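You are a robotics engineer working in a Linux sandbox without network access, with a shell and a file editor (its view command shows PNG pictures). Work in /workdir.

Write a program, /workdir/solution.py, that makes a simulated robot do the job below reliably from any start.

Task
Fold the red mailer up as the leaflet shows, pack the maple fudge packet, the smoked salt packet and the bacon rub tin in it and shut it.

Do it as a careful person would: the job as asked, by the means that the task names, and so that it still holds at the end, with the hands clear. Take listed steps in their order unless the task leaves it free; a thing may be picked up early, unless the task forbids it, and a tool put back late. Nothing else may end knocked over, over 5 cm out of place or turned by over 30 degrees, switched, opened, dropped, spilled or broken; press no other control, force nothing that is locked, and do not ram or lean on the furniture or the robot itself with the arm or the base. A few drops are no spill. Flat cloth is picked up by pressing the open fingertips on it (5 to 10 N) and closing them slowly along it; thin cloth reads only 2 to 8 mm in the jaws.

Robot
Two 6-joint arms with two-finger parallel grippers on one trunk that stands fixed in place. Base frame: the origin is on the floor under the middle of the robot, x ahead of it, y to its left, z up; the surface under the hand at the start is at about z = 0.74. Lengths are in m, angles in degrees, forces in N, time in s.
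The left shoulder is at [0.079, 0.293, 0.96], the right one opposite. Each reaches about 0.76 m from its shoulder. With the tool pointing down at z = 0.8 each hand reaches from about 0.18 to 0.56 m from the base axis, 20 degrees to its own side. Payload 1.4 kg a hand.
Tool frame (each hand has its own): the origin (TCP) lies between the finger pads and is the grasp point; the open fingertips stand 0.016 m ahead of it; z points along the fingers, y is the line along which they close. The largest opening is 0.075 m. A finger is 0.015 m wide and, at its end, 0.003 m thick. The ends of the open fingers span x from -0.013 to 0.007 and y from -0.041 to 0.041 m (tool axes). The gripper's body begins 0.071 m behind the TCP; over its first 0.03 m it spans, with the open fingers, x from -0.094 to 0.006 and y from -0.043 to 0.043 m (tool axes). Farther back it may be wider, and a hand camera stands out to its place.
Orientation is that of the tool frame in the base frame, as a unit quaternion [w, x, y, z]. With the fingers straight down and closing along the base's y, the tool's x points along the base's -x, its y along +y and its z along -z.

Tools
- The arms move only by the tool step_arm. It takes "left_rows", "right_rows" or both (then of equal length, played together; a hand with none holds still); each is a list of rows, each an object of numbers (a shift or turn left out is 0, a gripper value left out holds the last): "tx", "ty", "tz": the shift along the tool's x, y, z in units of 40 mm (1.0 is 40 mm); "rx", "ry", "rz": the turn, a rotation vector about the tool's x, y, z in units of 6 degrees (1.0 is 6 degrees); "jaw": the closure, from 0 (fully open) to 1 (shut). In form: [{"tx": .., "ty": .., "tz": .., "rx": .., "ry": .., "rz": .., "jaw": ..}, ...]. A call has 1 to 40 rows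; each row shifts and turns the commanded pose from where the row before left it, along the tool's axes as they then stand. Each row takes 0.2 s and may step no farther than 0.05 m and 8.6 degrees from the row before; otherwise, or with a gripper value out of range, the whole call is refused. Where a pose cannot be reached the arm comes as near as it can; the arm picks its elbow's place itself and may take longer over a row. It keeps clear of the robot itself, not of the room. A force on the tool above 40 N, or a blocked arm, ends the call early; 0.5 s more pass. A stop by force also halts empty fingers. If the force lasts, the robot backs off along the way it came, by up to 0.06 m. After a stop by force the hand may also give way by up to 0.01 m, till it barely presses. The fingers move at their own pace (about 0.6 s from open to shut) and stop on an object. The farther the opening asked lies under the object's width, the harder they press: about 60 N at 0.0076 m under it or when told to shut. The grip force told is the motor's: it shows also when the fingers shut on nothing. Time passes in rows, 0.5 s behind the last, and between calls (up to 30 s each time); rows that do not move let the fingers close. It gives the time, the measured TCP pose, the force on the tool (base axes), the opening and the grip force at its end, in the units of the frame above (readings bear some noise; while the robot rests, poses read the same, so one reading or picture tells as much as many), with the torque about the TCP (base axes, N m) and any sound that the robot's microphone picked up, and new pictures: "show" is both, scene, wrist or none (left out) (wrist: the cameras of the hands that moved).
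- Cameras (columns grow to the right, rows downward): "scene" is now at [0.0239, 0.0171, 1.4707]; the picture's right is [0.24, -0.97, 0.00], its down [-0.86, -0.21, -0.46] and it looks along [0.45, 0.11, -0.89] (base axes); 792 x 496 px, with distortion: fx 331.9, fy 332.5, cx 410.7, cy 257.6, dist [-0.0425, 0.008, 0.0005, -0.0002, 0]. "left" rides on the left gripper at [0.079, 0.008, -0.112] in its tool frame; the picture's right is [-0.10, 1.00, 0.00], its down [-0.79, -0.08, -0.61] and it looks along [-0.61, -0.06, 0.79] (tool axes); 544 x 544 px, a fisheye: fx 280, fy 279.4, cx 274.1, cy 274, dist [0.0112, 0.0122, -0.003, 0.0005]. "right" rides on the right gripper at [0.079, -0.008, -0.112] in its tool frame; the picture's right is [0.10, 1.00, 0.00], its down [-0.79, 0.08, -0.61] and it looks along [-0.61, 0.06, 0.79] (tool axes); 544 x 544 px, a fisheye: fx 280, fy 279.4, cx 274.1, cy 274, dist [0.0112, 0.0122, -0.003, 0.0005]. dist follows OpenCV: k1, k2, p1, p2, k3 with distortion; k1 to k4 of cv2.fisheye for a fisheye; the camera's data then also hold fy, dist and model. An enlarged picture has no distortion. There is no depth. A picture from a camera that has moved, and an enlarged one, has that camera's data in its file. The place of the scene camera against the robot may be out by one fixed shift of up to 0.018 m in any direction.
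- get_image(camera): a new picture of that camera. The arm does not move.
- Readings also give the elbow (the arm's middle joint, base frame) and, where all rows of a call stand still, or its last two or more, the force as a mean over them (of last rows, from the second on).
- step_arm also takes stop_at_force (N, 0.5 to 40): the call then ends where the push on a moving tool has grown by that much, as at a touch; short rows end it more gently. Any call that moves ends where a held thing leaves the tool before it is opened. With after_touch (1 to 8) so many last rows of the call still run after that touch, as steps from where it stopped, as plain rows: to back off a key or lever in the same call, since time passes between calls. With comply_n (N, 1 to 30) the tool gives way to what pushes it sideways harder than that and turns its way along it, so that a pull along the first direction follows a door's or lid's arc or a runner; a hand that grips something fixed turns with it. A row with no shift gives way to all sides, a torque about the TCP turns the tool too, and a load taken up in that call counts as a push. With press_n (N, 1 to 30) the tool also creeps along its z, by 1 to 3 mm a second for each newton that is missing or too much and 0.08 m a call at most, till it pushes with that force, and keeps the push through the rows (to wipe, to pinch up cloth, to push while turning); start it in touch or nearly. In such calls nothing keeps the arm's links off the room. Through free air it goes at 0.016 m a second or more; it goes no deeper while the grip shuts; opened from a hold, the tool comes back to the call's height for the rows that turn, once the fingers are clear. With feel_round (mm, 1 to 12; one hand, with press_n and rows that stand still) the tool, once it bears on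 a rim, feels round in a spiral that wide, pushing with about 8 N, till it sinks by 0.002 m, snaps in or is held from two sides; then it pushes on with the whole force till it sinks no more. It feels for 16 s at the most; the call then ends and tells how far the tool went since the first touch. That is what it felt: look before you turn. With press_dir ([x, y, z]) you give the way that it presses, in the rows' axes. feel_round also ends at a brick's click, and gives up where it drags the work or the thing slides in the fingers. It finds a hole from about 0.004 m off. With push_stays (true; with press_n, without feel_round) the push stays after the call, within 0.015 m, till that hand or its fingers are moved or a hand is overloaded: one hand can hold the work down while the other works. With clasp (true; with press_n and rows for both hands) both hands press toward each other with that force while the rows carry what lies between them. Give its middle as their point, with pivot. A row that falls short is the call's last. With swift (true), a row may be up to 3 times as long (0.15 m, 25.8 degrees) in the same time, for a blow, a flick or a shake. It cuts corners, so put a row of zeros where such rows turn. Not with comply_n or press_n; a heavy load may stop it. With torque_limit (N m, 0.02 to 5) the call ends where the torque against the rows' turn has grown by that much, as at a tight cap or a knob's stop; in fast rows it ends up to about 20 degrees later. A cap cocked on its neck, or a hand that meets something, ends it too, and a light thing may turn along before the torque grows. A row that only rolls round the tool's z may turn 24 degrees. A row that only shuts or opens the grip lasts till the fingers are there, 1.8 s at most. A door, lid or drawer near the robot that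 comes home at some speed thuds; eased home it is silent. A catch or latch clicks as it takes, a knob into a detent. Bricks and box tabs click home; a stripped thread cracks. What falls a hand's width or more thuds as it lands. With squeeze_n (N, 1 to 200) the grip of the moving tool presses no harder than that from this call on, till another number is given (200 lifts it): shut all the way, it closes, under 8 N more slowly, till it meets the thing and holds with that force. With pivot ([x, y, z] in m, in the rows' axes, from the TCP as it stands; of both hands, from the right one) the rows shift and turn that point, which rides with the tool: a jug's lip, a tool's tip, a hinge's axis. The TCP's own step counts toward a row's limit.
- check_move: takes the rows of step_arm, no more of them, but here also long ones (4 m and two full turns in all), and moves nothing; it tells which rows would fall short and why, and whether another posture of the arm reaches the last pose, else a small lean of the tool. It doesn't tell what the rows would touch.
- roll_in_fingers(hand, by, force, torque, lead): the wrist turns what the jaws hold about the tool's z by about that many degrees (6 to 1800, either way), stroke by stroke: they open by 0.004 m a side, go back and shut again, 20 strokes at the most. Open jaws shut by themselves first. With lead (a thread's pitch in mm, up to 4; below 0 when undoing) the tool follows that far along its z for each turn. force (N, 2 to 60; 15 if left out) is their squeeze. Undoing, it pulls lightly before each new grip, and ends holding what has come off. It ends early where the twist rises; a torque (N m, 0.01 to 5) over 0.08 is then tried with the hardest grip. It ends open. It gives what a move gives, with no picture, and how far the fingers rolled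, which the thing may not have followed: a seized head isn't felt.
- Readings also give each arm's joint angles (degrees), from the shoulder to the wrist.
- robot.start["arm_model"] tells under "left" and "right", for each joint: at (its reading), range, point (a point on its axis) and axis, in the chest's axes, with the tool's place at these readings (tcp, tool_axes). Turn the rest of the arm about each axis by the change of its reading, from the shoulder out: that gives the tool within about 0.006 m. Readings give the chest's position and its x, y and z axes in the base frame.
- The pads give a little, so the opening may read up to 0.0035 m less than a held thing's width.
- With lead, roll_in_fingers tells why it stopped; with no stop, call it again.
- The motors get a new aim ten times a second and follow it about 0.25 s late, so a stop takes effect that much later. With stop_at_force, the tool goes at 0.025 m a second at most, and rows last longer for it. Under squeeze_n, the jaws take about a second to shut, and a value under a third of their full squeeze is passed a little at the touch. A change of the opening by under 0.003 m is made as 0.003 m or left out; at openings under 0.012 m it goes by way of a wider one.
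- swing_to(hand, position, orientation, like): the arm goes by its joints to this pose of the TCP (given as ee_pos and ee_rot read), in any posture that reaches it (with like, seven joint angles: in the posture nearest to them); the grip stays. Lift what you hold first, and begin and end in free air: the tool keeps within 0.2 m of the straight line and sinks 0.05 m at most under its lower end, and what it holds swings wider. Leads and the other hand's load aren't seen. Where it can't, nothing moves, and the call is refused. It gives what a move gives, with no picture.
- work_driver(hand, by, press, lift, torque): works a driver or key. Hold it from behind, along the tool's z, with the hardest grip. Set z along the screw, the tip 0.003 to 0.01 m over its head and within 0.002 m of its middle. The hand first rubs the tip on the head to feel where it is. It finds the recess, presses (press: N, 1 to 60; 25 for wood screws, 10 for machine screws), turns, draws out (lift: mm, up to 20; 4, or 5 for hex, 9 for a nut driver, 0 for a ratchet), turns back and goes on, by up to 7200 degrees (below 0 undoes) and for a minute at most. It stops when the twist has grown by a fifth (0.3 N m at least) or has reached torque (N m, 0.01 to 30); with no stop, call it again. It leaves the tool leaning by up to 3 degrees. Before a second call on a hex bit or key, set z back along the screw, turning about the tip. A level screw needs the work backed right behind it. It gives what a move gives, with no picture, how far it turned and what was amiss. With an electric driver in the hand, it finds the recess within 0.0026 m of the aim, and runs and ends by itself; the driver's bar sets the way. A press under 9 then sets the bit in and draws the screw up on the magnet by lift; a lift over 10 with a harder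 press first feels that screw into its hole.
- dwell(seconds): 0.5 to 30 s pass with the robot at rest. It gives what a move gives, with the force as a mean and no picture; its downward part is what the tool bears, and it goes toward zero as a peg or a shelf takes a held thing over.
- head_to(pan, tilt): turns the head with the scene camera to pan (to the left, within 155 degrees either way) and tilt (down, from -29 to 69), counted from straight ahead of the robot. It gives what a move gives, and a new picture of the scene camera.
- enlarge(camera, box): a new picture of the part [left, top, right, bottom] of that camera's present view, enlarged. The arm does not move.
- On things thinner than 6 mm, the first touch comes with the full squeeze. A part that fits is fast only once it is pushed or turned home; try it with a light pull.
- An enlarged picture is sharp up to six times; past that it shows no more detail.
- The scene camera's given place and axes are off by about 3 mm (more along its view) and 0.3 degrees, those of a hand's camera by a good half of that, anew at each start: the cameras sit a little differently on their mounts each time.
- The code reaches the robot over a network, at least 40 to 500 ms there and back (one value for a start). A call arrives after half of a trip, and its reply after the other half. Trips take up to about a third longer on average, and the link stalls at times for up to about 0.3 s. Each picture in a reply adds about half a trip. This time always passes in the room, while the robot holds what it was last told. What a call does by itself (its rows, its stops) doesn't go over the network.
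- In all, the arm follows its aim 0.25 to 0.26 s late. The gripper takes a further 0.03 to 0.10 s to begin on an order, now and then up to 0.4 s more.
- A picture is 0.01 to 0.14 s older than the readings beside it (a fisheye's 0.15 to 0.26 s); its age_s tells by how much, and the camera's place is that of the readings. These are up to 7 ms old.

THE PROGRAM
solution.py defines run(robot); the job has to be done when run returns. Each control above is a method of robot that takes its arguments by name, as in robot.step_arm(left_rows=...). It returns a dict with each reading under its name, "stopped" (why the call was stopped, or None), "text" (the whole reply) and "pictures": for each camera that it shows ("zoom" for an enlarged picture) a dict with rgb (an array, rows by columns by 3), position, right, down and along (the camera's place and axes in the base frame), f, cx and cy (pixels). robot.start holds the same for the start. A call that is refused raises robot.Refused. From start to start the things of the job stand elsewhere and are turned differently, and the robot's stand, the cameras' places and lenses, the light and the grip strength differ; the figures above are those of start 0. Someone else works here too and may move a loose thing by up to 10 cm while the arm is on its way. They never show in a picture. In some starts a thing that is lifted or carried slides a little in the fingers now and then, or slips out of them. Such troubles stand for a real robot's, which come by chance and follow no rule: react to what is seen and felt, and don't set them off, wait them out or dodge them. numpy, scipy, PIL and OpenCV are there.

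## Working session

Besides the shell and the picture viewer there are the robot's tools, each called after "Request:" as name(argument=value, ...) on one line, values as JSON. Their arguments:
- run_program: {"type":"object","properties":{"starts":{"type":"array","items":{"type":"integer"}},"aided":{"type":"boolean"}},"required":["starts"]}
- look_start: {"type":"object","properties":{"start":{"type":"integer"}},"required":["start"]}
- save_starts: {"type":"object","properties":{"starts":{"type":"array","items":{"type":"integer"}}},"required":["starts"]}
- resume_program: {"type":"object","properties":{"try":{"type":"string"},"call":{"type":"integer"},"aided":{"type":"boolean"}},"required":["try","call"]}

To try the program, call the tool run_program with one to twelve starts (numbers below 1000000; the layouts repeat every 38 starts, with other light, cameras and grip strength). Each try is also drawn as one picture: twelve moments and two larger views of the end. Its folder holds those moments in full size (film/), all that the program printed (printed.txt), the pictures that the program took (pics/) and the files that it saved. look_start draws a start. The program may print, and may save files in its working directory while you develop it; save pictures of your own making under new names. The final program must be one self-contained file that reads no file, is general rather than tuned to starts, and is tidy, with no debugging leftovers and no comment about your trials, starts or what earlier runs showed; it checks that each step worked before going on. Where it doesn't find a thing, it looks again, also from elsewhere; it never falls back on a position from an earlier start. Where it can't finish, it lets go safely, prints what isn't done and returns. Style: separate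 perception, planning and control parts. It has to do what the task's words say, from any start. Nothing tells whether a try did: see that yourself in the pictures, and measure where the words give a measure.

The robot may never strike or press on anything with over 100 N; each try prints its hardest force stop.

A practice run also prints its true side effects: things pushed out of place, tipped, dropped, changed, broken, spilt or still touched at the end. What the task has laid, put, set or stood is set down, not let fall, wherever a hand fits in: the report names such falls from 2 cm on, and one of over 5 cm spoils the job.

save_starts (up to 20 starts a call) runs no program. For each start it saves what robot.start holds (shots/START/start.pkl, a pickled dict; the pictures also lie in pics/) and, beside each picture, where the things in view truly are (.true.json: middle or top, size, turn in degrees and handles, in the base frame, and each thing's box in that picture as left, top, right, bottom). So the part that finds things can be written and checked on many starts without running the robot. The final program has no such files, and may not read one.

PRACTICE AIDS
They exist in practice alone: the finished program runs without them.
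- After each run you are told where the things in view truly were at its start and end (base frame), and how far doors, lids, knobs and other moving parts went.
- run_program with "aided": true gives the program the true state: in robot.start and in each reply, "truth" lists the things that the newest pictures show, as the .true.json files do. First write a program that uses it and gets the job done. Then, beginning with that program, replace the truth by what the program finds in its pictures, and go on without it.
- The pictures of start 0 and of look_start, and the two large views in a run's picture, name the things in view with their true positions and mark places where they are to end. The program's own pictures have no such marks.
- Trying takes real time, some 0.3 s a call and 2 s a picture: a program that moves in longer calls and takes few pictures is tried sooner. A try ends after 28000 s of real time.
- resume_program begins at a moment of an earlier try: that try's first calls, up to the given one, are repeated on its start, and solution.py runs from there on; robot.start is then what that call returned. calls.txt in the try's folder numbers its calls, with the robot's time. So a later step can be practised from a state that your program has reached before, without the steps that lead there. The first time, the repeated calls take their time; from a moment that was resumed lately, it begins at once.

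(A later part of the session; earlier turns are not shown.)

```bash
cd /workdir/dev; ls; cat m0.txt m1.txt | grep -i 'FAILURE\|MISS\|drag\|layout\|Trace\|Error' | cut -c1-170 | head -80; wc -l src/*
```

```text
base.py
bk.sh
build.sh
c1.py
c2.py
c3.py
c4.py
c5.py
c6.py
c7.py
ctl0.py
d1.py
d2.py
d3.py
devtail.py
e1.py
e2.py
e3.py
e54.py
e55.py
e56.py
ed1.py
ed2.py
ed3.py
f1.py
f2.py
f3.py
fit0.py
g1.py
geo.py
geom.py
k1.py
k10.py
k11.py
k12.py
k13.py
k14.py
k15.py
k16.py
k17.py
k18.py
k19.py
k2.py
k3.py
k4.py
k5.py
k6.py
k7.py
k8.py
k9.py
lg.sh
lib0.py
m0.txt
m1.txt
mk0.sh
mock.py
o1.txt
o2.txt
old
opt.py
probe_all.pkl
rect.py
res.pkl
sheet.py
src
st_probe.py
stages.py
sub.py
summ.py
t1.py
t2.py
top.py
v1.py
v2.py
v3.py
v4.py
vd.py
x1.py
x2.py
x3.py
x4.py
   154 src/00_head.py
   170 src/10_model.py
   262 src/20_control.py
   359 src/30_vision.py
   269 src/35_sight.py
   236 src/40_paths.py
   185 src/45_room.py
   181 src/50_hands.py
   559 src/60_job.py
  2375 total
```

```bash
cd /workdir/dev; cat src/60_job.py
```

```text
# ==========================================================================================
# The job
# ==========================================================================================

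class Job:
    """The steps of the job. Each is checked in a picture, and tried again till it has worked."""

    MAIN_GRIP = FrontGrip(RIGHT, 32, 32, RIGHT, 24)
    HOLDING_GRIPS = {side: FrontGrip(side, side * 50, 32, side) for side in (LEFT, RIGHT)}

    def __init__(self, robot):
        self.robot, self.body = robot, Body(robot)
        self.sight = Sight(robot, self.body.arms)
        self.hands, self.tracker = Hands(self.body, self.sight), self.sight.tracker
        self.packed = set()

    def angle(self, crease):
        return self.tracker.angles[crease]

    def measured(self, crease, *others):
        self.sight.measure(crease, *others)
        return self.angle(crease)

    def achieve(self, aim, done, act, tries=4):
        """Act till `done` tells that the aim is reached."""
        for attempt in range(tries + 1):
            try:
                if done():
                    return
                if attempt < tries:
                    self.say(aim)  #dev
                    act()
            except Setback as setback:
                print(f"While trying to {aim}: {setback}")
                self.hands.back_off()
        raise Failure(f"could not {aim}")

    # ---------------------------------------------------------------- looking round

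    def survey(self):
        for side in (LEFT, RIGHT):
            self.body.travel(SIDE_NAME[side], [Hands.resting_way(side)])
        for pan in (0, 25, -25):
            self.robot.head_to(pan=pan, tilt=62)
            if self.sight.find_mailer(anywhere=True):
                return self.sight.map_table()
        raise Failure("the mailer was not found")

    def find_items(self, items):
        """Look for the items from the head, and for any that is missing from the hands."""
        hands, sight = self.hands, self.sight
        hands.stand_by(*(side for side in (LEFT, RIGHT) if side != hands.holder))
        picture = sight.picture("scene")
        missing = [item for item in items if not sight.find_item(item, picture)]
        for (x, y), side in itertools.product(((330, 380), (440, 200)), (LEFT, RIGHT)):
            if missing:
                hands.let_go()
                hands.travel(side, Way(Pose((x, -side * y, 220), turn(Z, -90) @ stance(side, 0, 15, -90)), width=OPEN), WORLD)
                picture = sight.picture(SIDE_NAME[side])
                missing = [item for item in missing if not sight.find_item(item, picture)]
                hands.stand_by(side)
        if missing:
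            raise Setback(f"the {missing[0].name} was not found")

    # ---------------------------------------------------------------- moving things about

    def move_aside(self, item, zone):
        """Put an item down outside the zone, where it is easy to take."""
        hands, here = self.hands, self.sight.items[item]
        hands.let_go()
        plan = parking(hands.room(item), self.sight, item, zone)
        if plan is None:
            shift = vec(430, np.sign(here.p[1]) * 330, 0) - here.p
            return hands.drag(item, shift * min(1.0, 90 / norm(shift)))
        grasp, place = plan
        self.say(f"park {item.name} {here.p} {here.yaw:.0f} -> {place.p} {place.yaw:.0f}")  #dev
        hands.pick_up(item, grasp)
        hands.set_down(item, grasp, place, 40, 24)

    def clear(self, zone):
        """Take the items out of a zone."""
        distances, loose = BENCH.distances(BENCH.mask(zone)), [item for item in ITEMS if item not in self.packed]

        def in_the_way():
            places = self.sight.items
            return [item for item in loose if distances[BENCH.cells(places[item](item.outline))].min() < 14]

        def is_clear():
            self.find_items(loose)
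            return not in_the_way()

        self.achieve("clear the table", is_clear, lambda: self.move_aside(in_the_way()[0], zone), 9)

    def flat_place(self):
        return working_place(self.sight.table, -112, FLAT_ZONE)

    def box_place(self):
        return working_place(self.sight.table, -90, BOX_ZONE)

    def make_room(self, goal):
        """Clear the items off the mailer's way to a place."""
        zone = swept(self.tracker, route(self.sight.table, self.tracker.place, goal)) + list(map(self.box_place(), BOX_ZONE))
        self.clear(zone + list(map(self.flat_place(), FLAT_ZONE)) if self.angle("back wall") < 60 else zone)

    def shift_mailer(self, goal, last_grip):
        """Slide the mailer by its front wall to a place. It ends held with the last grip."""
        hands = self.hands
        for _ in range(6):
            self.make_room(goal)
            grip, places = farthest_carry(self.body.arms, route(self.sight.table, self.tracker.place, goal), last_grip)
            hands.pinch(grip)
            if norm(self.tracker.place.p - places[0].p) < 30:
                ways = [slack(grip.pinch(90), 6 * Z).seen_from(place) for place in places]
                self.tracker.expect_place(places[len(places) // 2], 40, 15)
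                hands.move(grip.side, ways + [grip.pinch(90).seen_from(places[-1])], WORLD, step=16, swing=4, rest=2)
                hands.check_pinch(grip.side, "front wall")
                self.tracker.expect_place(places[-1], 6, 3)
                self.say(f"carried {grip.side} {grip.x} {len(places)} to {places[-1].p} {places[-1].yaw:.0f}")  #dev
                if grip is last_grip and norm(places[-1].twist_to(goal)) < 1e-3:
                    return self.sight.measure()
            hands.let_go()
            self.sight.measure("front wall")
        raise Setback("the mailer could not be brought to its place")

    # ---------------------------------------------------------------- front and back wall

    def bite(self, grip):
        """Close the fingers across the low front wall and roll it up."""
        hands, side, first, roll = self.hands, grip.side, self.angle("front wall"), 28
        span, (down, forward) = 66 * cos(first), (21, 7) if first < 9 else (BITE_DOWN, 5)
        climb = grip.climb(first, roll, 14) if first > 5 else []
        try:
            hands.move(side, [slack(grip.bite(0), 6 * Z), grip.bite(0), grip.bite(0, OPEN, down, 0, -2),
                              grip.bite(0, OPEN, down, forward / 2, -2)], step=8, rest=2)
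            hands.move(side, [grip.bite(0, span + 2, down, forward, -1, span - 8)], rest=4, squeeze_n=18)
            hands.move(side, [grip.bite(angle, span, down, forward * (1 - angle / 40), min(5.5, 2 * angle))
                              for angle in (1, 2, 3.5, 6, 9, 13, 18, 23, roll)])
            if climb:
                hands.move(side, climb, rest=2, squeeze_n=200)
            self.body.wait(3)
            release = [slack(way, width=min(way.width + 30, OPEN)) for way in climb[::-2]]
            release += [grip.bite(angle, width=OPEN) for angle in (24, 12)]
        except Blocked:
            release = [Way(self.tracker.place.inverse() @ hands.arm(side).goal, width=OPEN)]
        hands.move(side, release + [grip.bite(2, width=OPEN)], step=20, rest=0, squeeze_n=200)
        self.tracker.expect_angle("front wall", float(np.interp(first, [0, 10, 21], [10, 25, 62])), 9)

    def raise_front_wall(self):
        """Work the flat front wall up with one hand, in bites that each take a deeper hold of it."""
        hands, arms, goal = self.hands, self.body.arms, self.flat_place()
        self.make_room(goal)
        grip, ease = biting_grip(arms, self.tracker.place, front_grips())
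        self.say(f"bite grip {grip.side} {grip.x} ease {ease:.0f}")  #dev
        shift = goal(BLANK_MIDDLE.p) - self.tracker.place(BLANK_MIDDLE.p)
        if ease < 9 and norm(shift) > 25:
            return hands.drag(None, 55 * unit(shift))
        side, origin = grip.side, self.tracker.place.p
        hands.come_to(side, slack(grip.bite(0), 90 * Z, OPEN))
        for _ in range(5):
            hands.move(side, [slack(grip.bite(0), (25 + self.angle("front wall") / 2) * Z, OPEN)], rest=2)
            self.sight.look(SIDE_NAME[side], "front wall")
            self.say(f"bite {self.angle('front wall'):.1f} {changes(self)}")  #dev
            if (self.angle("front wall") > 45 or norm(self.tracker.place.p - origin) > 45
                    or biting_grip(arms, self.tracker.place, [grip])[1] < min(4, ease - 3)):
                break
            self.bite(grip)
        hands.withdraw(side, 50 * Z)
        hands.stand_by(side)

    def crease_front_wall(self):
        """Bend the front wall well past upright, so that it stays up."""
        grip = self.MAIN_GRIP
        self.hands.move(RIGHT, [grip.pinch(angle, 6) for angle in steps(90, 146, 8)], rest=2)
        self.note("overbent")  #dev
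        self.body.wait(8)
        self.hands.move(RIGHT, [grip.pinch(angle, 3) for angle in (130, 115, 100, 90)], swing=7, rest=2)
        self.sight.measure()

    def start_back_wall(self):
        """Tip the bottom up by the front wall, while the other hand holds the back wall down."""
        hands, grip = self.hands, self.MAIN_GRIP
        self.shift_mailer(self.flat_place(), grip)
        self.crease_front_wall()
        hands.press(LEFT, (-66, 74), stance(LEFT, 30, 0, 0), 19)

        def tipped(angle, lift):
            way = grip.pinch(90 - angle / 6, -lift)
            return way.seen_from(Pose.hinged(PANELS["back wall"].hinge, -X, angle))

        hands.move(RIGHT, [tipped(angle, 3) for angle in steps(0, 34, 6)], rest=2)
        self.note("tipped")  #dev
        self.body.wait(6)
        hands.move(RIGHT, [tipped(angle, 0) for angle in (24, 12)], rest=0)
        hands.withdraw(LEFT, 50 * Z, 60 * Z - 50 * X)
        self.tracker.expect_angle("back wall", 9, 5)
        self.tracker.tipped = True
        hands.let_go()
        hands.stand_by(LEFT)

    def lift_back_wall(self):
        """Wedge a finger under the lid's wing and lift it, while the other hand holds the bottom."""
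        hands, last = self.hands, 86
        hands.press(LEFT, (-45, -4), stance(LEFT, 15, 15, 0), 18)
        self.sight.measure()

        def way(angle):
            R = stance(RIGHT, *between({13: (54, 0, -90), 30: (58, -5, -90), 60: (58, -20, -90)}, angle))
            return push("right lid wing", {"back wall": angle}, (118, 186), R, crease="back wall")

        floor = standing_on(vec(118, 188, 1), way(0).pose.R)
        hands.come_to(RIGHT, Way(floor.shifted(50 * X + 50 * Z), width=0))
        hands.move(RIGHT, [Way(floor.shifted(45 * X + 10 * Z)), Way(floor.shifted(35 * X + 2 * Z)), Way(floor, -2 * X)]
                   + [way(angle) for angle in steps(16, last, 7)], step=9, rest=2)
        self.note("lifted")  #dev
        self.body.wait(6)
        hands.move(RIGHT, [slack(way(angle)) for angle in steps(last, 42, 15)], step=16, rest=0)
        hands.withdraw(RIGHT, 50 * X, 80 * Z + 20 * X)
        hands.withdraw(LEFT, 80 * Z, 40 * Z - 80 * X)
        self.tracker.expect_angle("back wall", 42, 8)
        self.tracker.expect_angle("right lid wing", 10, 6)
        hands.stand_by(RIGHT, LEFT)

    def crease_back_wall(self):
        """Push the lid over till the back wall is well past upright, while the other hand holds a side."""
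        hands, last = self.hands, 156
        hands.press(LEFT, (-200, 10), stance(LEFT, 20, 15, -70), 22)

        def way(angle):
            x, y, *lean = between({70: (64, 250, 55, 0), 86: (45, 245, 45, -10), 100: (25, 206, 35, -15),
                                   118: (25, 172, 25, -15), 130: (25, 135, 20, -12), 140: (25, 108, 20, -10)}, angle)
            name = "tuck flap" if y > 229 else "lid" if y > 119 else "back wall"
            return push(name, {"back wall": angle}, (x, y), stance(RIGHT, *lean, -90), crease="back wall")

        first = self.angle("back wall")
        begin = slack(way(first), -14 * unit(way(first).force), 0)
        hands.travel(RIGHT, slack(begin, 50 * X + 10 * Z))
        hands.move(RIGHT, [begin] + [way(angle) for angle in steps(first, last, 4)], step=12, rest=2)
        self.note("pushed")  #dev
        self.body.wait(8)
        hands.move(RIGHT, [slack(way(angle)) for angle in steps(last, 78, 12)], step=18, rest=0)
        hands.withdraw(RIGHT, 50 * Z + 30 * X)
        hands.withdraw(LEFT, 90 * Z)
        for name, angle in (("back wall", 86), ("front wall", 75), ("lid", 5), ("left back ear", -12), ("right back ear", -12)):
            self.tracker.expect_angle(name, angle, 7)
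        hands.stand_by(RIGHT, LEFT)

    def fold_front_wall(self):
        self.achieve("raise the front wall", lambda: self.measured("front wall") > 42, self.raise_front_wall, 10)

    def fold_back_wall(self):
        def act():
            angle = self.angle("back wall")
            step = self.start_back_wall if angle < 5 else self.lift_back_wall if angle < 30 else self.crease_back_wall
            step()

        self.achieve("raise the back wall", lambda: self.measured("back wall", "front wall") > 74, act, 8)

    # ---------------------------------------------------------------- ears and sides

    def hold_for(self, side, down=10):
        """Have the mailer at its place, with the other hand holding it while this side is worked on."""
        grip, goal = self.HOLDING_GRIPS[-side], self.box_place()
        if self.hands.grip != grip:
            self.hands.let_go()
            self.sight.measure("front wall")
            twist = self.tracker.place.twist_to(goal)
            if norm(twist[:3]) > 22 or np.degrees(norm(twist[3:])) > 6:
                self.shift_mailer(goal, grip)
            else:
                self.make_room(goal)
        self.hands.pinch(grip, down)

    def swing_ear(self, side, wall):
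        hands, name = self.hands, part(side, f"{wall} ear")
        self.hold_for(side)
        flat = wall == "back" and self.angle(name) < 40
        stances, last = EAR_STANCES["back, flat" if flat else wall], 102 if flat else 156

        def way(angle):
            return ear_way(side, wall, stances, self.tracker.angles, angle)

        def clear_of_ear(angle):
            return slack(way(angle), -12 * unit(way(angle).force), 0)

        aside, first = side * 45 * X if wall == "back" else side * 15 * X + 50 * Z, self.angle(name)
        hands.come_to(side, slack(clear_of_ear(first), aside + 30 * Z))
        hands.move(side, [slack(clear_of_ear(first), aside), clear_of_ear(first)]
                   + [way(angle) for angle in steps(first, last, 10)], step=10, rest=2)
        self.body.wait(3)
        rest = 0.58 * last
        hands.move(side, [slack(way(angle)) for angle in steps(last, rest - 15, 20)], step=16, rest=0)
        hands.withdraw(side, side * 45 * X + 10 * Z, side * 15 * X + 50 * Z)
        self.tracker.expect_angle(name, rest, 8)
        self.tracker.expect_angle("back wall", self.angle("back wall"), 5)

    def fold_ears(self, side):
        for wall in ("back", "front"):
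            name = part(side, f"{wall} ear")
            self.achieve(f"turn the {name} in", lambda: self.measured(name) > 80, lambda: self.swing_ear(side, wall), 5)
        self.hands.stand_by(side)

    def straighten_lid(self, side):
        """Pinch the lid with its wing, right the back wall and lean the lid back."""
        hands = self.hands
        self.hold_for(side)
        stages = {0: (self.angle("back wall"), self.angle("lid")), 1: (97, LID_BACK)}

        def angles(share):
            return dict(zip(("back wall", "lid"), between(stages, share)))

        hands.come_to(side, lid_pinch(side, "lid", angles(0), 60, 110))
        hands.move(side, [lid_pinch(side, "lid", angles(0))], step=16)
        hands.move(side, [lid_pinch(side, "lid", angles(0), 0)], rest=3)
        hands.check_pinch(side, "lid")
        self.note("lid pinched")  #dev
        hands.move(side, [straightening_way(side, angles(share), share) for share in steps(0, 1, 0.2)], rest=2)
        self.note("lid bent")  #dev
        self.body.wait(3)
        hands.move(side, [straightening_way(side, angles(0.8), 0.4), lid_pinch(side, "lid", angles(0.55)),
                          lid_pinch(side, "lid", angles(0.55), 50)], rest=1)
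        hands.move(side, [lid_pinch(side, "lid", angles(0.55), back=110)], step=20, rest=0)
        for name, angle in (("back wall", 88), ("lid", -7), (part(side, "lid wing"), 3)):
            self.tracker.expect_angle(name, angle, 4)
        hands.stand_by(side)

    def lid_clears(self, side):
        """Whether the back wall is upright, and the lid's wing out of the way of this side's walls."""
        wing = part(side, "lid wing")
        self.sight.measure("back wall", "lid", wing)
        corners = fold(self.tracker.angles)[wing](PANELS[wing].outline)
        return self.angle("back wall") > 84 and corners[np.abs(corners[:, 0]) > 120, 1].min() > 56

    def side_angles(self, side):
        """The angle of a side's outer wall, and how far its inner wall is rolled against that."""
        return self.angle(part(side, "outer wall")), self.angle(part(side, "wall top")) + self.angle(part(side, "inner wall"))

    def expect_side(self, side, outer, roll, spread):
        for name, angle in (("outer wall", outer), ("wall top", roll / 2), ("inner wall", roll / 2)):
            self.tracker.expect_angle(part(side, name), angle, spread)

    def raise_outer_wall(self, side):
        """Tip the mailer so that a finger gets under the side's far end, and lift that upright."""
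        hands, grip = self.hands, self.HOLDING_GRIPS[-side]
        floor = Way(standing_on(vec(side * 216, -8, 1.5), outer_wall_way(side, 0).pose.R), width=0)
        hands.come_to(side, slack(floor, side * 45 * X + 45 * Z))
        hands.move(-side, [grip.pinch(86).seen_from(Pose.hinged(-side * 230 * X, -side * Y, 5))], rest=2)
        hands.move(side, [slack(floor, side * 42 * X + 10 * Z), slack(floor, side * 28 * X), floor], step=9)
        hands.move(-side, [grip.pinch(86), grip.pinch(86, 15)], step=8)
        self.note("wedged")  #dev
        hands.move(side, [outer_wall_way(side, angle) for angle in steps(14, 90, 8)], rest=2)
        self.note("outer up")  #dev

    def roll_side(self, side):
        """Raise a side, from flat or from where it has sprung back to, and roll it over the ears."""
        hands, (outer, roll) = self.hands, self.side_angles(side)
        self.hold_for(side)
        if roll < 40:
            self.raise_outer_wall(side)
            roll = 0
        else:
            first = roll_way(side, outer, min(roll, 130))
            hands.come_to(side, slack(first, 70 * Z + side * 20 * X))
            hands.move(side, [slack(first, -12 * unit(first.force))]
                       + [roll_way(side, angle, min(roll, 100)) for angle in steps(outer, 90, 8)], step=9)
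        self.expect_side(side, 50, 100, 20)
        hands.move(side, [roll_way(side, 90, angle) for angle in steps(min(roll, 100), 100, 10)], step=9)
        self.note("half rolled")  #dev
        hands.check_lag(side, 26)
        hands.move(side, [roll_way(side, 90, angle) for angle in (115, 130, 145, 160, 175)], step=7, rest=2)
        self.note("rolled")  #dev

    def squeeze_wall(self, side):
        """Squeeze a rolled wall flat, and stroke it downward so that the tabs catch in their slots."""
        hands = self.hands
        hands.move(side, [squeezing_way(side, 0)], rest=8, squeeze_n=40)
        self.note(f"pinched {hands.arm(side).width:.1f}")  #dev
        if not 6.5 < hands.arm(side).width < 12:
            raise Setback("the wall is not rolled round the ears")
        hands.move(side, [squeezing_way(side, 0)], rest=3, squeeze_n=STROKE[0])
        hands.move(side, [squeezing_way(side, 0, STROKE[1])], rest=3)
        self.note(f"stroked {hands.arm(side).width:.1f} z{hands.arm(side).pose.p[2]:.0f}")  #dev
        hands.move(side, [squeezing_way(side, 18, STROKE[1])], rest=1)
        hands.move(side, [squeezing_way(side, 44)], rest=1, squeeze_n=200)
        hands.withdraw(side, 85 * Z - 35 * Y)
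        self.expect_side(side, 90, 180, 6)
        for wall in ("front", "back"):
            self.tracker.expect_angle(part(side, f"{wall} ear"), 90, 2)

    def seat_tabs(self, side, heard):
        """Press on the top of a rolled wall till the count of clicks is reached."""
        hands = self.hands
        hands.let_go()
        hands.come_to(side, slack(seating_way(side, 0, 0), 45 * Z))
        for y in (0, -24, 24):
            touch = seating_way(side, y, 0)
            hands.move(side, [slack(touch, 10 * Z), touch, seating_way(side, y, 22)], step=10, rest=3)
            self.note(f"pressed {y} {self.body.clicks - heard}")  #dev
            hands.move(side, [touch, slack(touch, 12 * Z)], rest=0)
            if self.body.clicks >= heard:
                break
        hands.withdraw(side, 40 * Z)

    def fold_side(self, side):
        hands, heard = self.hands, self.body.clicks + 2
        self.achieve("straighten the lid", lambda: self.lid_clears(side), lambda: self.straighten_lid(side), 3)

        def is_rolled():
            hands.stand_by(side)
            self.sight.measure(part(side, "outer wall"), part(side, "inner wall"))
            outer, roll = self.side_angles(side)
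            return outer > 80 and roll > 160

        def act():
            if is_rolled():
                hands.let_go()
                hands.come_to(side, slack(squeezing_way(side, 44), 85 * Z - 35 * Y))
                hands.move(side, [squeezing_way(side, 44)], rest=2)
            else:
                self.roll_side(side)
            self.squeeze_wall(side)
            if self.body.clicks >= heard or is_rolled():
                self.seat_tabs(side, heard)
            hands.stand_by(side)

        self.achieve(f"fold the {SIDE_NAME[side]} side", lambda: self.body.clicks >= heard, act, 6)
        self.expect_side(side, 90, 180, 2)

    # ---------------------------------------------------------------- packing

    def lies_in_mailer(self, item):
        """Whether an item lies inside, clear of where the lid's wings and the tuck flap come down."""
        x, y, _ = self.tracker.place.inverse()(self.sight.items[item](item.outline)).T
        return np.abs(x).max() < 90 and y.min() > -53 and y.max() < 66

    def put_in(self, item):
        hands, box = self.hands, self.tracker.place
        here, room, spot = self.sight.items[item], hands.room(item), SLOTS[item]
        eases = {grasp: min(room.grasp_ease(grasp, here), hands.arm(grasp.side).ease(
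            [grasp.way().seen_from(box @ packing_place(item, grasp, spot))])) for grasp in packing_grasps(item)}
        grasp = max(eases, key=eases.get)
        if eases[grasp] < 3:
            return self.move_aside(item, [box(rectangle(-170, 170, -130, 130))])
        hands.pick_up(item, grasp)
        place = packing_place(item, grasp, spot)
        hands.travel(grasp.side, slack(grasp.way().seen_from(place), 84 * Z), held=item)
        self.sight.look(SIDE_NAME[grasp.side])
        hands.set_down(item, grasp, self.tracker.place @ place, 84, 8)
        hands.stand_by(grasp.side)

    def pack(self):
        def is_in(item):
            self.sight.measure()
            if not (item in self.sight.items and self.lies_in_mailer(item)
                    and self.sight.check_item(item, self.sight.mailer_picture())):
                self.find_items([item])
            self.item_note(item)  #dev
            return self.lies_in_mailer(item)

        for item in SLOTS:
            self.achieve(f"pack the {item.name}", lambda: is_in(item), lambda: self.put_in(item), 7)
            self.packed.add(item)

    # ---------------------------------------------------------------- the lid

    def swing_wing(self, side):
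        hands, name, last = self.hands, part(side, "lid wing"), 160
        self.hold_for(side, 15)

        def way(angle):
            return wing_way(side, self.tracker.angles, angle)

        def clear_of_wing(angle):
            return slack(way(angle), -14 * unit(way(angle).force), 0)

        first = self.angle(name)
        hands.come_to(side, slack(clear_of_wing(first), side * 45 * X))
        middle = max(first + 10, 70)
        hands.move(side, [clear_of_wing(first)] + [way(angle) for angle in steps(first, middle, 10)], step=10, rest=2)
        self.note(f"{name} half")  #dev
        hands.check_lag(side, 30)
        hands.move(side, [way(angle) for angle in steps(middle, last, 10)], step=10, rest=2)
        self.note(f"{name} pushed from {first:.0f}")  #dev
        self.body.wait(4)
        rest = 0.6 * last
        hands.move(side, [slack(way(angle)) for angle in steps(last, rest - 15, 20)], step=16, rest=0)
        hands.withdraw(side, side * 45 * X + 20 * Z)
        self.tracker.expect_angle(name, rest, 8)
        self.tracker.expect_angle("lid", self.angle("lid"), 4)
        hands.stand_by(side)

    def bend_tuck(self, side):
        hands, last = self.hands, 78
        self.hold_for(side, 15)
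        first = self.angle("lid"), self.angle("tuck flap")
        stages = {0: first, 1: (max(first[0], 16), last), 2: (max(first[0], 6), 0.52 * last)}

        def way(at, width=None, back=0.0, bend=0.0):
            lid, tuck = between(stages, at)
            return lid_pinch(side, "tuck flap", {**self.tracker.angles, "lid": lid, "tuck flap": tuck}, width, back, bend)

        hands.come_to(side, way(0, 50, 70))
        hands.move(side, [way(0, 50, 35), way(0)], rest=2)
        hands.move(side, [way(0, 0)], rest=3)
        hands.check_pinch(side, "tuck flap")
        hands.move(side, [way(at, bend=1) for at in steps(0, 1, 0.1)], rest=2)
        self.note("tuck bent")  #dev
        self.body.wait(5)
        hands.move(side, [way(at) for at in steps(1, 2, 0.34)] + [way(2, 40)], rest=1)
        hands.move(side, [way(2, back=60)], step=16, rest=0)
        self.tracker.expect_angle("lid", stages[2][0], 6)
        self.tracker.expect_angle("tuck flap", stages[2][1], 8)
        hands.stand_by(side)

    def shut_lid(self, side):
        hands = self.hands
        hands.hold_down(-side)
        lid, rest = self.angle("lid"), self.angle("tuck flap")

        def way(lid, tuck):
            return closing_way(side, self.tracker.angles, lid, tuck, rest)

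        behind = vec(0, cos(lid + rest), sin(lid + rest))
        hands.come_to(side, slack(way(lid, rest), 15 * behind + 12 * Z + side * 110 * X))
        hands.move(side, [slack(way(lid, rest), 12 * behind), way(lid, rest)], step=10, rest=0)
        stages = [(12, 54), (22, 75), (35, 96), (46, 112), (50, 116), (58, 118), (67, 114)]
        stages = dict(enumerate([(lid, rest)] + [stage for stage in stages if stage[0] > min(lid, 40) and stage[1] > rest]))
        lead = np.zeros(3)
        for k in range(len(stages) - 1):
            ways = [way(*between(stages, at)) for at in np.linspace(k, k + 1, 5)[1:]]
            hands.move(side, [Way(way.pose.shifted(lead), way.force, way.width) for way in ways], step=8, rest=3)
            self.note(f"closing {stages[k + 1]} lead {lead} lag {hands.lag(side) - lead}")  #dev
            lead = np.clip(lead + 0.8 * (hands.lag(side) - lead), -20, 20) * (Y + Z)
        hands.move(side, [lid_way(side, self.tracker.angles, 68)], step=5, rest=2)
        self.note("released")  #dev
        hands.move(side, [lid_way(side, self.tracker.angles, angle, 1.5) for angle in steps(68, 90, 5)]
                   + [lid_way(side, self.tracker.angles, 90, 2.5)], step=8, rest=2)
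        self.body.wait(8)
        for name in ("lid", "tuck flap"):
            self.tracker.expect_angle(name, 90, 3)
        hands.withdraw(side, 60 * Z)
        hands.stand_by(side)
        hands.let_go()

    def fold_wings(self):
        for side in (LEFT, RIGHT):
            name = part(side, "lid wing")
            self.achieve(f"turn the {name} in", lambda: self.measured(name) > 88, lambda: self.swing_wing(side))

    def fold_tuck(self):
        def is_bent():
            self.sight.measure("lid", "tuck flap")
            return self.angle("tuck flap") > 28

        self.achieve("bend the tuck flap", is_bent, lambda: self.bend_tuck(RIGHT))

    def shut(self):
        self.achieve("shut the lid", lambda: self.measured("lid", "tuck flap") > 84, lambda: self.shut_lid(RIGHT), 3)
```

```bash
cd /workdir/dev; wc m0.txt m1.txt; tail -5 m0.txt; ps aux | grep mock | head; cat src/40_paths.py
```

```text
0 0 0 m0.txt
0 0 0 m1.txt
0 0 0 total
agent    10262  0.0  0.0   4320  2684 ?        S    15:52   0:00 grep mock
# ==========================================================================================
# Planning: paths of the hands in the mailer's frame
# ==========================================================================================

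def stance(side, inward, forward, camera):
    """Axes of a hand that comes from one side and points down, leaning inward and toward the lid.

    The bearing of its camera is counted from straight outward toward the lid.
    """
    z = unit(vec(-side * tan(inward), tan(forward), -1))
    x = vec(side * cos(camera), sin(camera), 0)
    x = unit(x - Z * (x @ z) / z[2])
    return np.stack([x, cross(z, x), z], 1)


def finger_edges():
    """Points on the long edges of one finger, whose inner face lies at y = 0."""
    back = np.arange(0, 60.1, 0.5)
    slant, thickness = np.interp(back, [0, 27, 60], [-5.5, -28, -56]), np.interp(back, [0, 27, 60], [3, 7, 19])
    return np.vstack([np.c_[x + 0 * back, y + 0 * back, -back] for x in (6.5, slant) for y in (0, thickness)])


FINGER = finger_edges()
SHUT_FINGERS = np.vstack([FINGER, FINGER * [1, -1, 1]])


def one_finger(R, toward, width):
    """The edges of that finger of an open hand which lies toward a direction, and its end."""
    flip = vec(1, np.sign(R[:, 1] @ toward), 1)
    return (FINGER + width / 2 * Y) * flip, width / 2 * Y * flip


def standing_on(point, R):
    """The pose in which the lowest corner of the fingers' ends touches the height of a point."""
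    return Pose(point - Z * (SHUT_FINGERS @ R[2]).min(), R)


def push(name, angles, spot, R, sense=1, finger=(SHUT_FINGERS, np.zeros(3)), crease=None, effort=1.0):
    """The way in which a fingertip bears on a spot of a panel and bends a crease.

    With sense 1 the finger is on the panel's outer face and folds it up, with -1 on its inner face.
    """
    motions, (edges, end) = fold(angles), finger
    motion, crease = motions[name], crease or name
    spot = vec(*spot, CARD / 2)
    local = (edges - end) @ R.T @ motion.R + spot
    depth = (sense * (local[inside_outline(local, PANELS[name].outline), 2] - CARD / 2)).max() + CARD / 2
    normal = sense * motion.R[:, 2]
    lever = (spot - PANELS[crease].hinge) @ PANELS[crease].outward
    return Way(Pose(motion(spot) - depth * normal - R @ end, R), normal * effort * PANELS[crease].torque / lever)


def slack(way, shift=(0, 0, 0), width=None):
    """The same way without its force, and shifted."""
    return Way(way.pose.shifted(np.asarray(shift, float)), width=way.width if width is None else width)


class FrontGrip:
    """Ways of a hand that closes across the front wall, at some x and with some lean along it."""

    DEPTH, LEAST_HOLD, HINGE = 62.5, 22.0, PANELS["front wall"].hinge

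    def __init__(self, side, x, lean, camera, height=33.0):
        self.side, self.x, self.height, self.R = side, x, height, stance(camera, lean, 0, 0)
        self.corner = -(FINGER[:, [0, 2]] @ self.R[2, [0, 2]]).min()

    def bite(self, roll, span=OPEN, down=0.0, forward=0.0, lift=0.0, width=None):
        """One fingertip bears on the bottom; the other, `span` from it, lifts the wall by its edge."""
        rolled = turn(-X, roll - 2)
        tip, half = vec(self.x, -49, CARD + self.corner), rolled @ Y * span / 2
        near, far = vec(0, forward, -down), rolled @ Z * lift
        return Way(Pose(tip - half, rolled @ self.R), near + far, width, cross(half, near - far))

    def climb(self, first, roll, down):
        """The fingers close on the slanting wall and right it, one sliding up its inner face."""
        held, rolled, ways = self.DEPTH * sin(first), turn(-X, roll), []
        for width in steps(self.DEPTH * cos(first), np.sqrt(max(self.LEAST_HOLD ** 2 - held ** 2, 0)), 5):
            angle = np.degrees(np.arctan2(held, width))
            offset = vec(self.x, width / 2 - self.DEPTH * cos(angle), self.DEPTH * sin(angle) + 1 + self.corner - held)
            ways.append(Way(Pose(self.HINGE + rolled @ offset, rolled @ self.R), -down * Z, max(width - 2, 0),
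                            cross(rolled @ Y * width / 2, -down * Z) - X * PANELS["front wall"].torque))
        return ways

    def pinch(self, angle, down=0.0, width=None, height=None):
        """The fingers lie along the wall, their ends at the grip's height on it or at another."""
        rolled = turn(-X, angle - 90)
        torque = -X * PANELS["front wall"].torque * (angle > 95)
        return Way(Pose(self.HINGE + rolled @ vec(self.x, 0, height or self.height), rolled @ self.R), -down * Z, width, torque)


def front_grips():
    return [FrontGrip(*option) for option in itertools.product((LEFT, RIGHT), (-70, -32, 32, 70), (0, 15, 30), (-1, 1))]


class Fingertip:
    """Ways of a hand whose shut fingers stand on a point and come from some heading."""

    def __init__(self, side, heading, lean, camera):
        self.side, self.R = side, turn(Z, heading) @ stance(RIGHT, lean, 0, camera)

    def way(self, point, force=(0, 0, 0)):
        return Way(standing_on(point, self.R), force, 0)


def fingertips():
    return [Fingertip(*option) for option in itertools.product((LEFT, RIGHT), range(0, 360, 30), (10, 35, 58), (-90, 90))]


class Grasp:
    """Ways of a hand that holds an item, in the item's frame. Its camera lies toward the heading."""

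    def __init__(self, side, heading, lean, offset=0.0):
        self.side, self.heading = side, heading
        self.pose = Pose.flat(0, 0, heading) @ standing_on(vec(offset, 0, 3), stance(RIGHT, lean, 0, 0))

    def way(self, height=0.0, width=None, force=(0, 0, 0)):
        return Way(self.pose.shifted(height * Z), force, width)


# Where the items go in the mailer, in the order of packing.
SLOTS = {FUDGE: vec(-54, 4, CARD), TIN: vec(51, -5, CARD), SALT: vec(-4, 2, CARD)}


def headings(item):
    return range(0, 360, 30 if item.round else 180)


def packing_grasps(item):
    """Grasps that lean enough to pass between the front wall and the upright lid."""
    return [Grasp(side, heading, 26, SLOTS[item][1] + 7) for side in (LEFT, RIGHT) for heading in headings(item)]


def packing_place(item, grasp, spot):
    """How an item is let down on a spot: beside a wall it leans a little, so that the fingers clear that."""
    tilt = -13 * spot[0] / 54
    return Pose(spot + item.width / 2 * abs(sin(tilt)) * Z, turn(Y, tilt) @ turn(Z, -90 - grasp.heading))


# How a hand stands while it swings an ear. The lid's wing hangs over a back ear, so that this
# takes two strokes: one from behind the wing and one from in front of it.
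EAR_STANCES = {
    "front": {30: (30, 0, 0), 90: (30, 9, 0), 130: (30, 9, 0), 160: (30, 4, 0)},
    "back, flat": {0: (56, 0, -90)},
    "back": {40: (42, 30, 30), 70: (42, 22, 22), 125: (38, 25, 15), 160: (35, 30, 20)},
}


def ear_way(side, wall, stances, angles, angle):
    """The shut fingers swing an ear inward. A back ear is pushed low down, to spare its wall."""
    name, y = part(side, f"{wall} ear"), -92 if wall == "front" else np.interp(angle, [100, 140], [75, 69])
    return push(name, {**angles, name: angle}, (side * 135, y), stance(side, *between(stances, angle)), effort=0.65)


def outer_wall_way(side, angle):
    """The shut fingers lift a side's three panels by their far end."""
    x, *lean = between({10: (216, 52, 0), 45: (205, 52, 10), 90: (195, 35, 20)}, angle)
    crease = part(side, "outer wall")
    return push(part(side, "inner wall"), {crease: angle}, (side * x, -8), stance(side, *lean, -90), crease=crease)


def roll_way(side, outer, roll):
    """One finger of the open hand rolls the inner wall over, while the other backs the outer wall."""
    inward, width, reach = between({0: (30, 40, 32), 60: (28, 60, 37), 90: (22, 68, 42), 115: (18, 58, 45),
                                    140: (12, 46, 48), 165: (5, 30, 54), 180: (2, 22, 55)}, roll)
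    R = stance(side, inward, 27, -90)
    angles = {part(side, "outer wall"): outer, part(side, "wall top"): roll / 2, part(side, "inner wall"): roll / 2}
    way = push(part(side, "inner wall"), angles, (side * (168 + reach), -8), R, finger=one_finger(R, -side * X, width))
    backing = np.clip((roll - 90) / 30, 0, 1) * way.force[0] * X
    return Way(way.pose, way.force - backing, width)


def squeezing_way(side, width, down=0.0):
    """The fingers lie on the two faces of a rolled wall."""
    return Way(standing_on(vec(side * 95, -4, 18 - down / 3), stance(side, 0, 27, -90)), -down * Z, width)


def seating_way(side, y, down):
    """The ends of the shut fingers lie across the top of a rolled wall."""
    return Way(standing_on(vec(side * 93, y, 68), stance(side, 0, 15, 0)), -down * Z, 0)


def wall_top_way(side):
    """The shut fingers stand on the top of a rolled wall."""
    R = stance(side, 35, 22, -90)
    heights = SHUT_FINGERS @ R[2]
    corner = SHUT_FINGERS[heights < heights.min() + 0.3].mean(0)
    return Way(Pose(vec(side * 95, -12, 66) - R @ corner, R), -18 * Z, 0)


def wing_way(side, angles, angle):
    """The shut fingers swing a wing of the upright lid inward."""
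    name = part(side, "lid wing")
    lean = between({0: (55, 5, -35), 75: (48, 12, -10), 120: (38, 24, 5), 160: (32, 38, 0)}, angle)
    angles = {**angles, name: angle, "lid": angles["lid"] + 5 * cos(angle)}
    return push(name, angles, (side * 120, 161), stance(side, *lean), effort=np.interp(angle, [90, 140], [1, 0.55]))


def lid_pinch(side, name, angles, width=None, back=0.0, bend=0.0):
    """The fingers lie on the two faces of the lid or the tuck flap, coming slantwise from one side.

    They bend that panel's crease forward or backward with a share of its full torque.
    """
    x, y, lean = {"lid": (62, 185, 55), "tuck flap": (55, 257, 60)}[name]
    along, across = -vec(side * sin(lean), cos(lean), 0), -side * Z
    flat = Pose(vec(side * x, y, CARD / 2) - back * along, np.stack([cross(across, along), across, along], 1))
    return Way(fold(angles)[name] @ flat, width=width, torque=bend * PANELS[name].torque * X)


def straightening_way(side, angles, effort):
    """The fingers pinch the lid and bend it backward, while they draw its crease forward."""
    way, force = lid_pinch(side, "lid", angles, bend=-effort), -5.5 * effort * Y
    crease = fold(angles)["lid"](PANELS["lid"].hinge) + way.pose.p[0] * X
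    return Way(way.pose, force, None, way.torque + cross(crease - way.pose.p, force))


def closing_way(side, angles, lid, tuck, rest):
    """One finger of the open hand bends the tuck flap in; the other comes to bear on the lid's top."""
    angles, reach, width = {**angles, "lid": lid, "tuck flap": tuck}, 38, 43
    R = stance(side, *between({10: (28, 3), 22: (24, 5), 35: (20, 11), 48: (15, 14), 58: (12, 22), 67: (12, 32)}, lid), 0)
    way = push("tuck flap", angles, (0, 229.3 + reach), R, finger=one_finger(R, -Y, width))
    motions = fold(angles)
    point = motions["tuck flap"](vec(0, 229.3 + reach, 0))
    arms = [point - motions[name](PANELS[name].hinge) for name in ("lid", "tuck flap")]
    torques = [PANELS["lid"].torque * np.clip(lid / 10, 0, 1),
               PANELS["tuck flap"].torque * np.clip((tuck - rest) / (0.85 * rest), 0, 1)]
    force = np.linalg.solve([[-arm[2], arm[1]] for arm in arms], torques)
    return Way(way.pose, vec(0, 0.7, 0.85) * vec(0, *force), width)


def lid_way(side, angles, lid, effort=1.0):
    """The far finger of the open hand presses the lid down."""
    R = stance(side, 12, np.interp(lid, [67, 90], [32, 20]), 0)
    way = push("lid", {**angles, "lid": lid}, (0, 191), R, finger=one_finger(R, Y, 68), effort=effort)
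    return Way(way.pose, way.force, 68)
```

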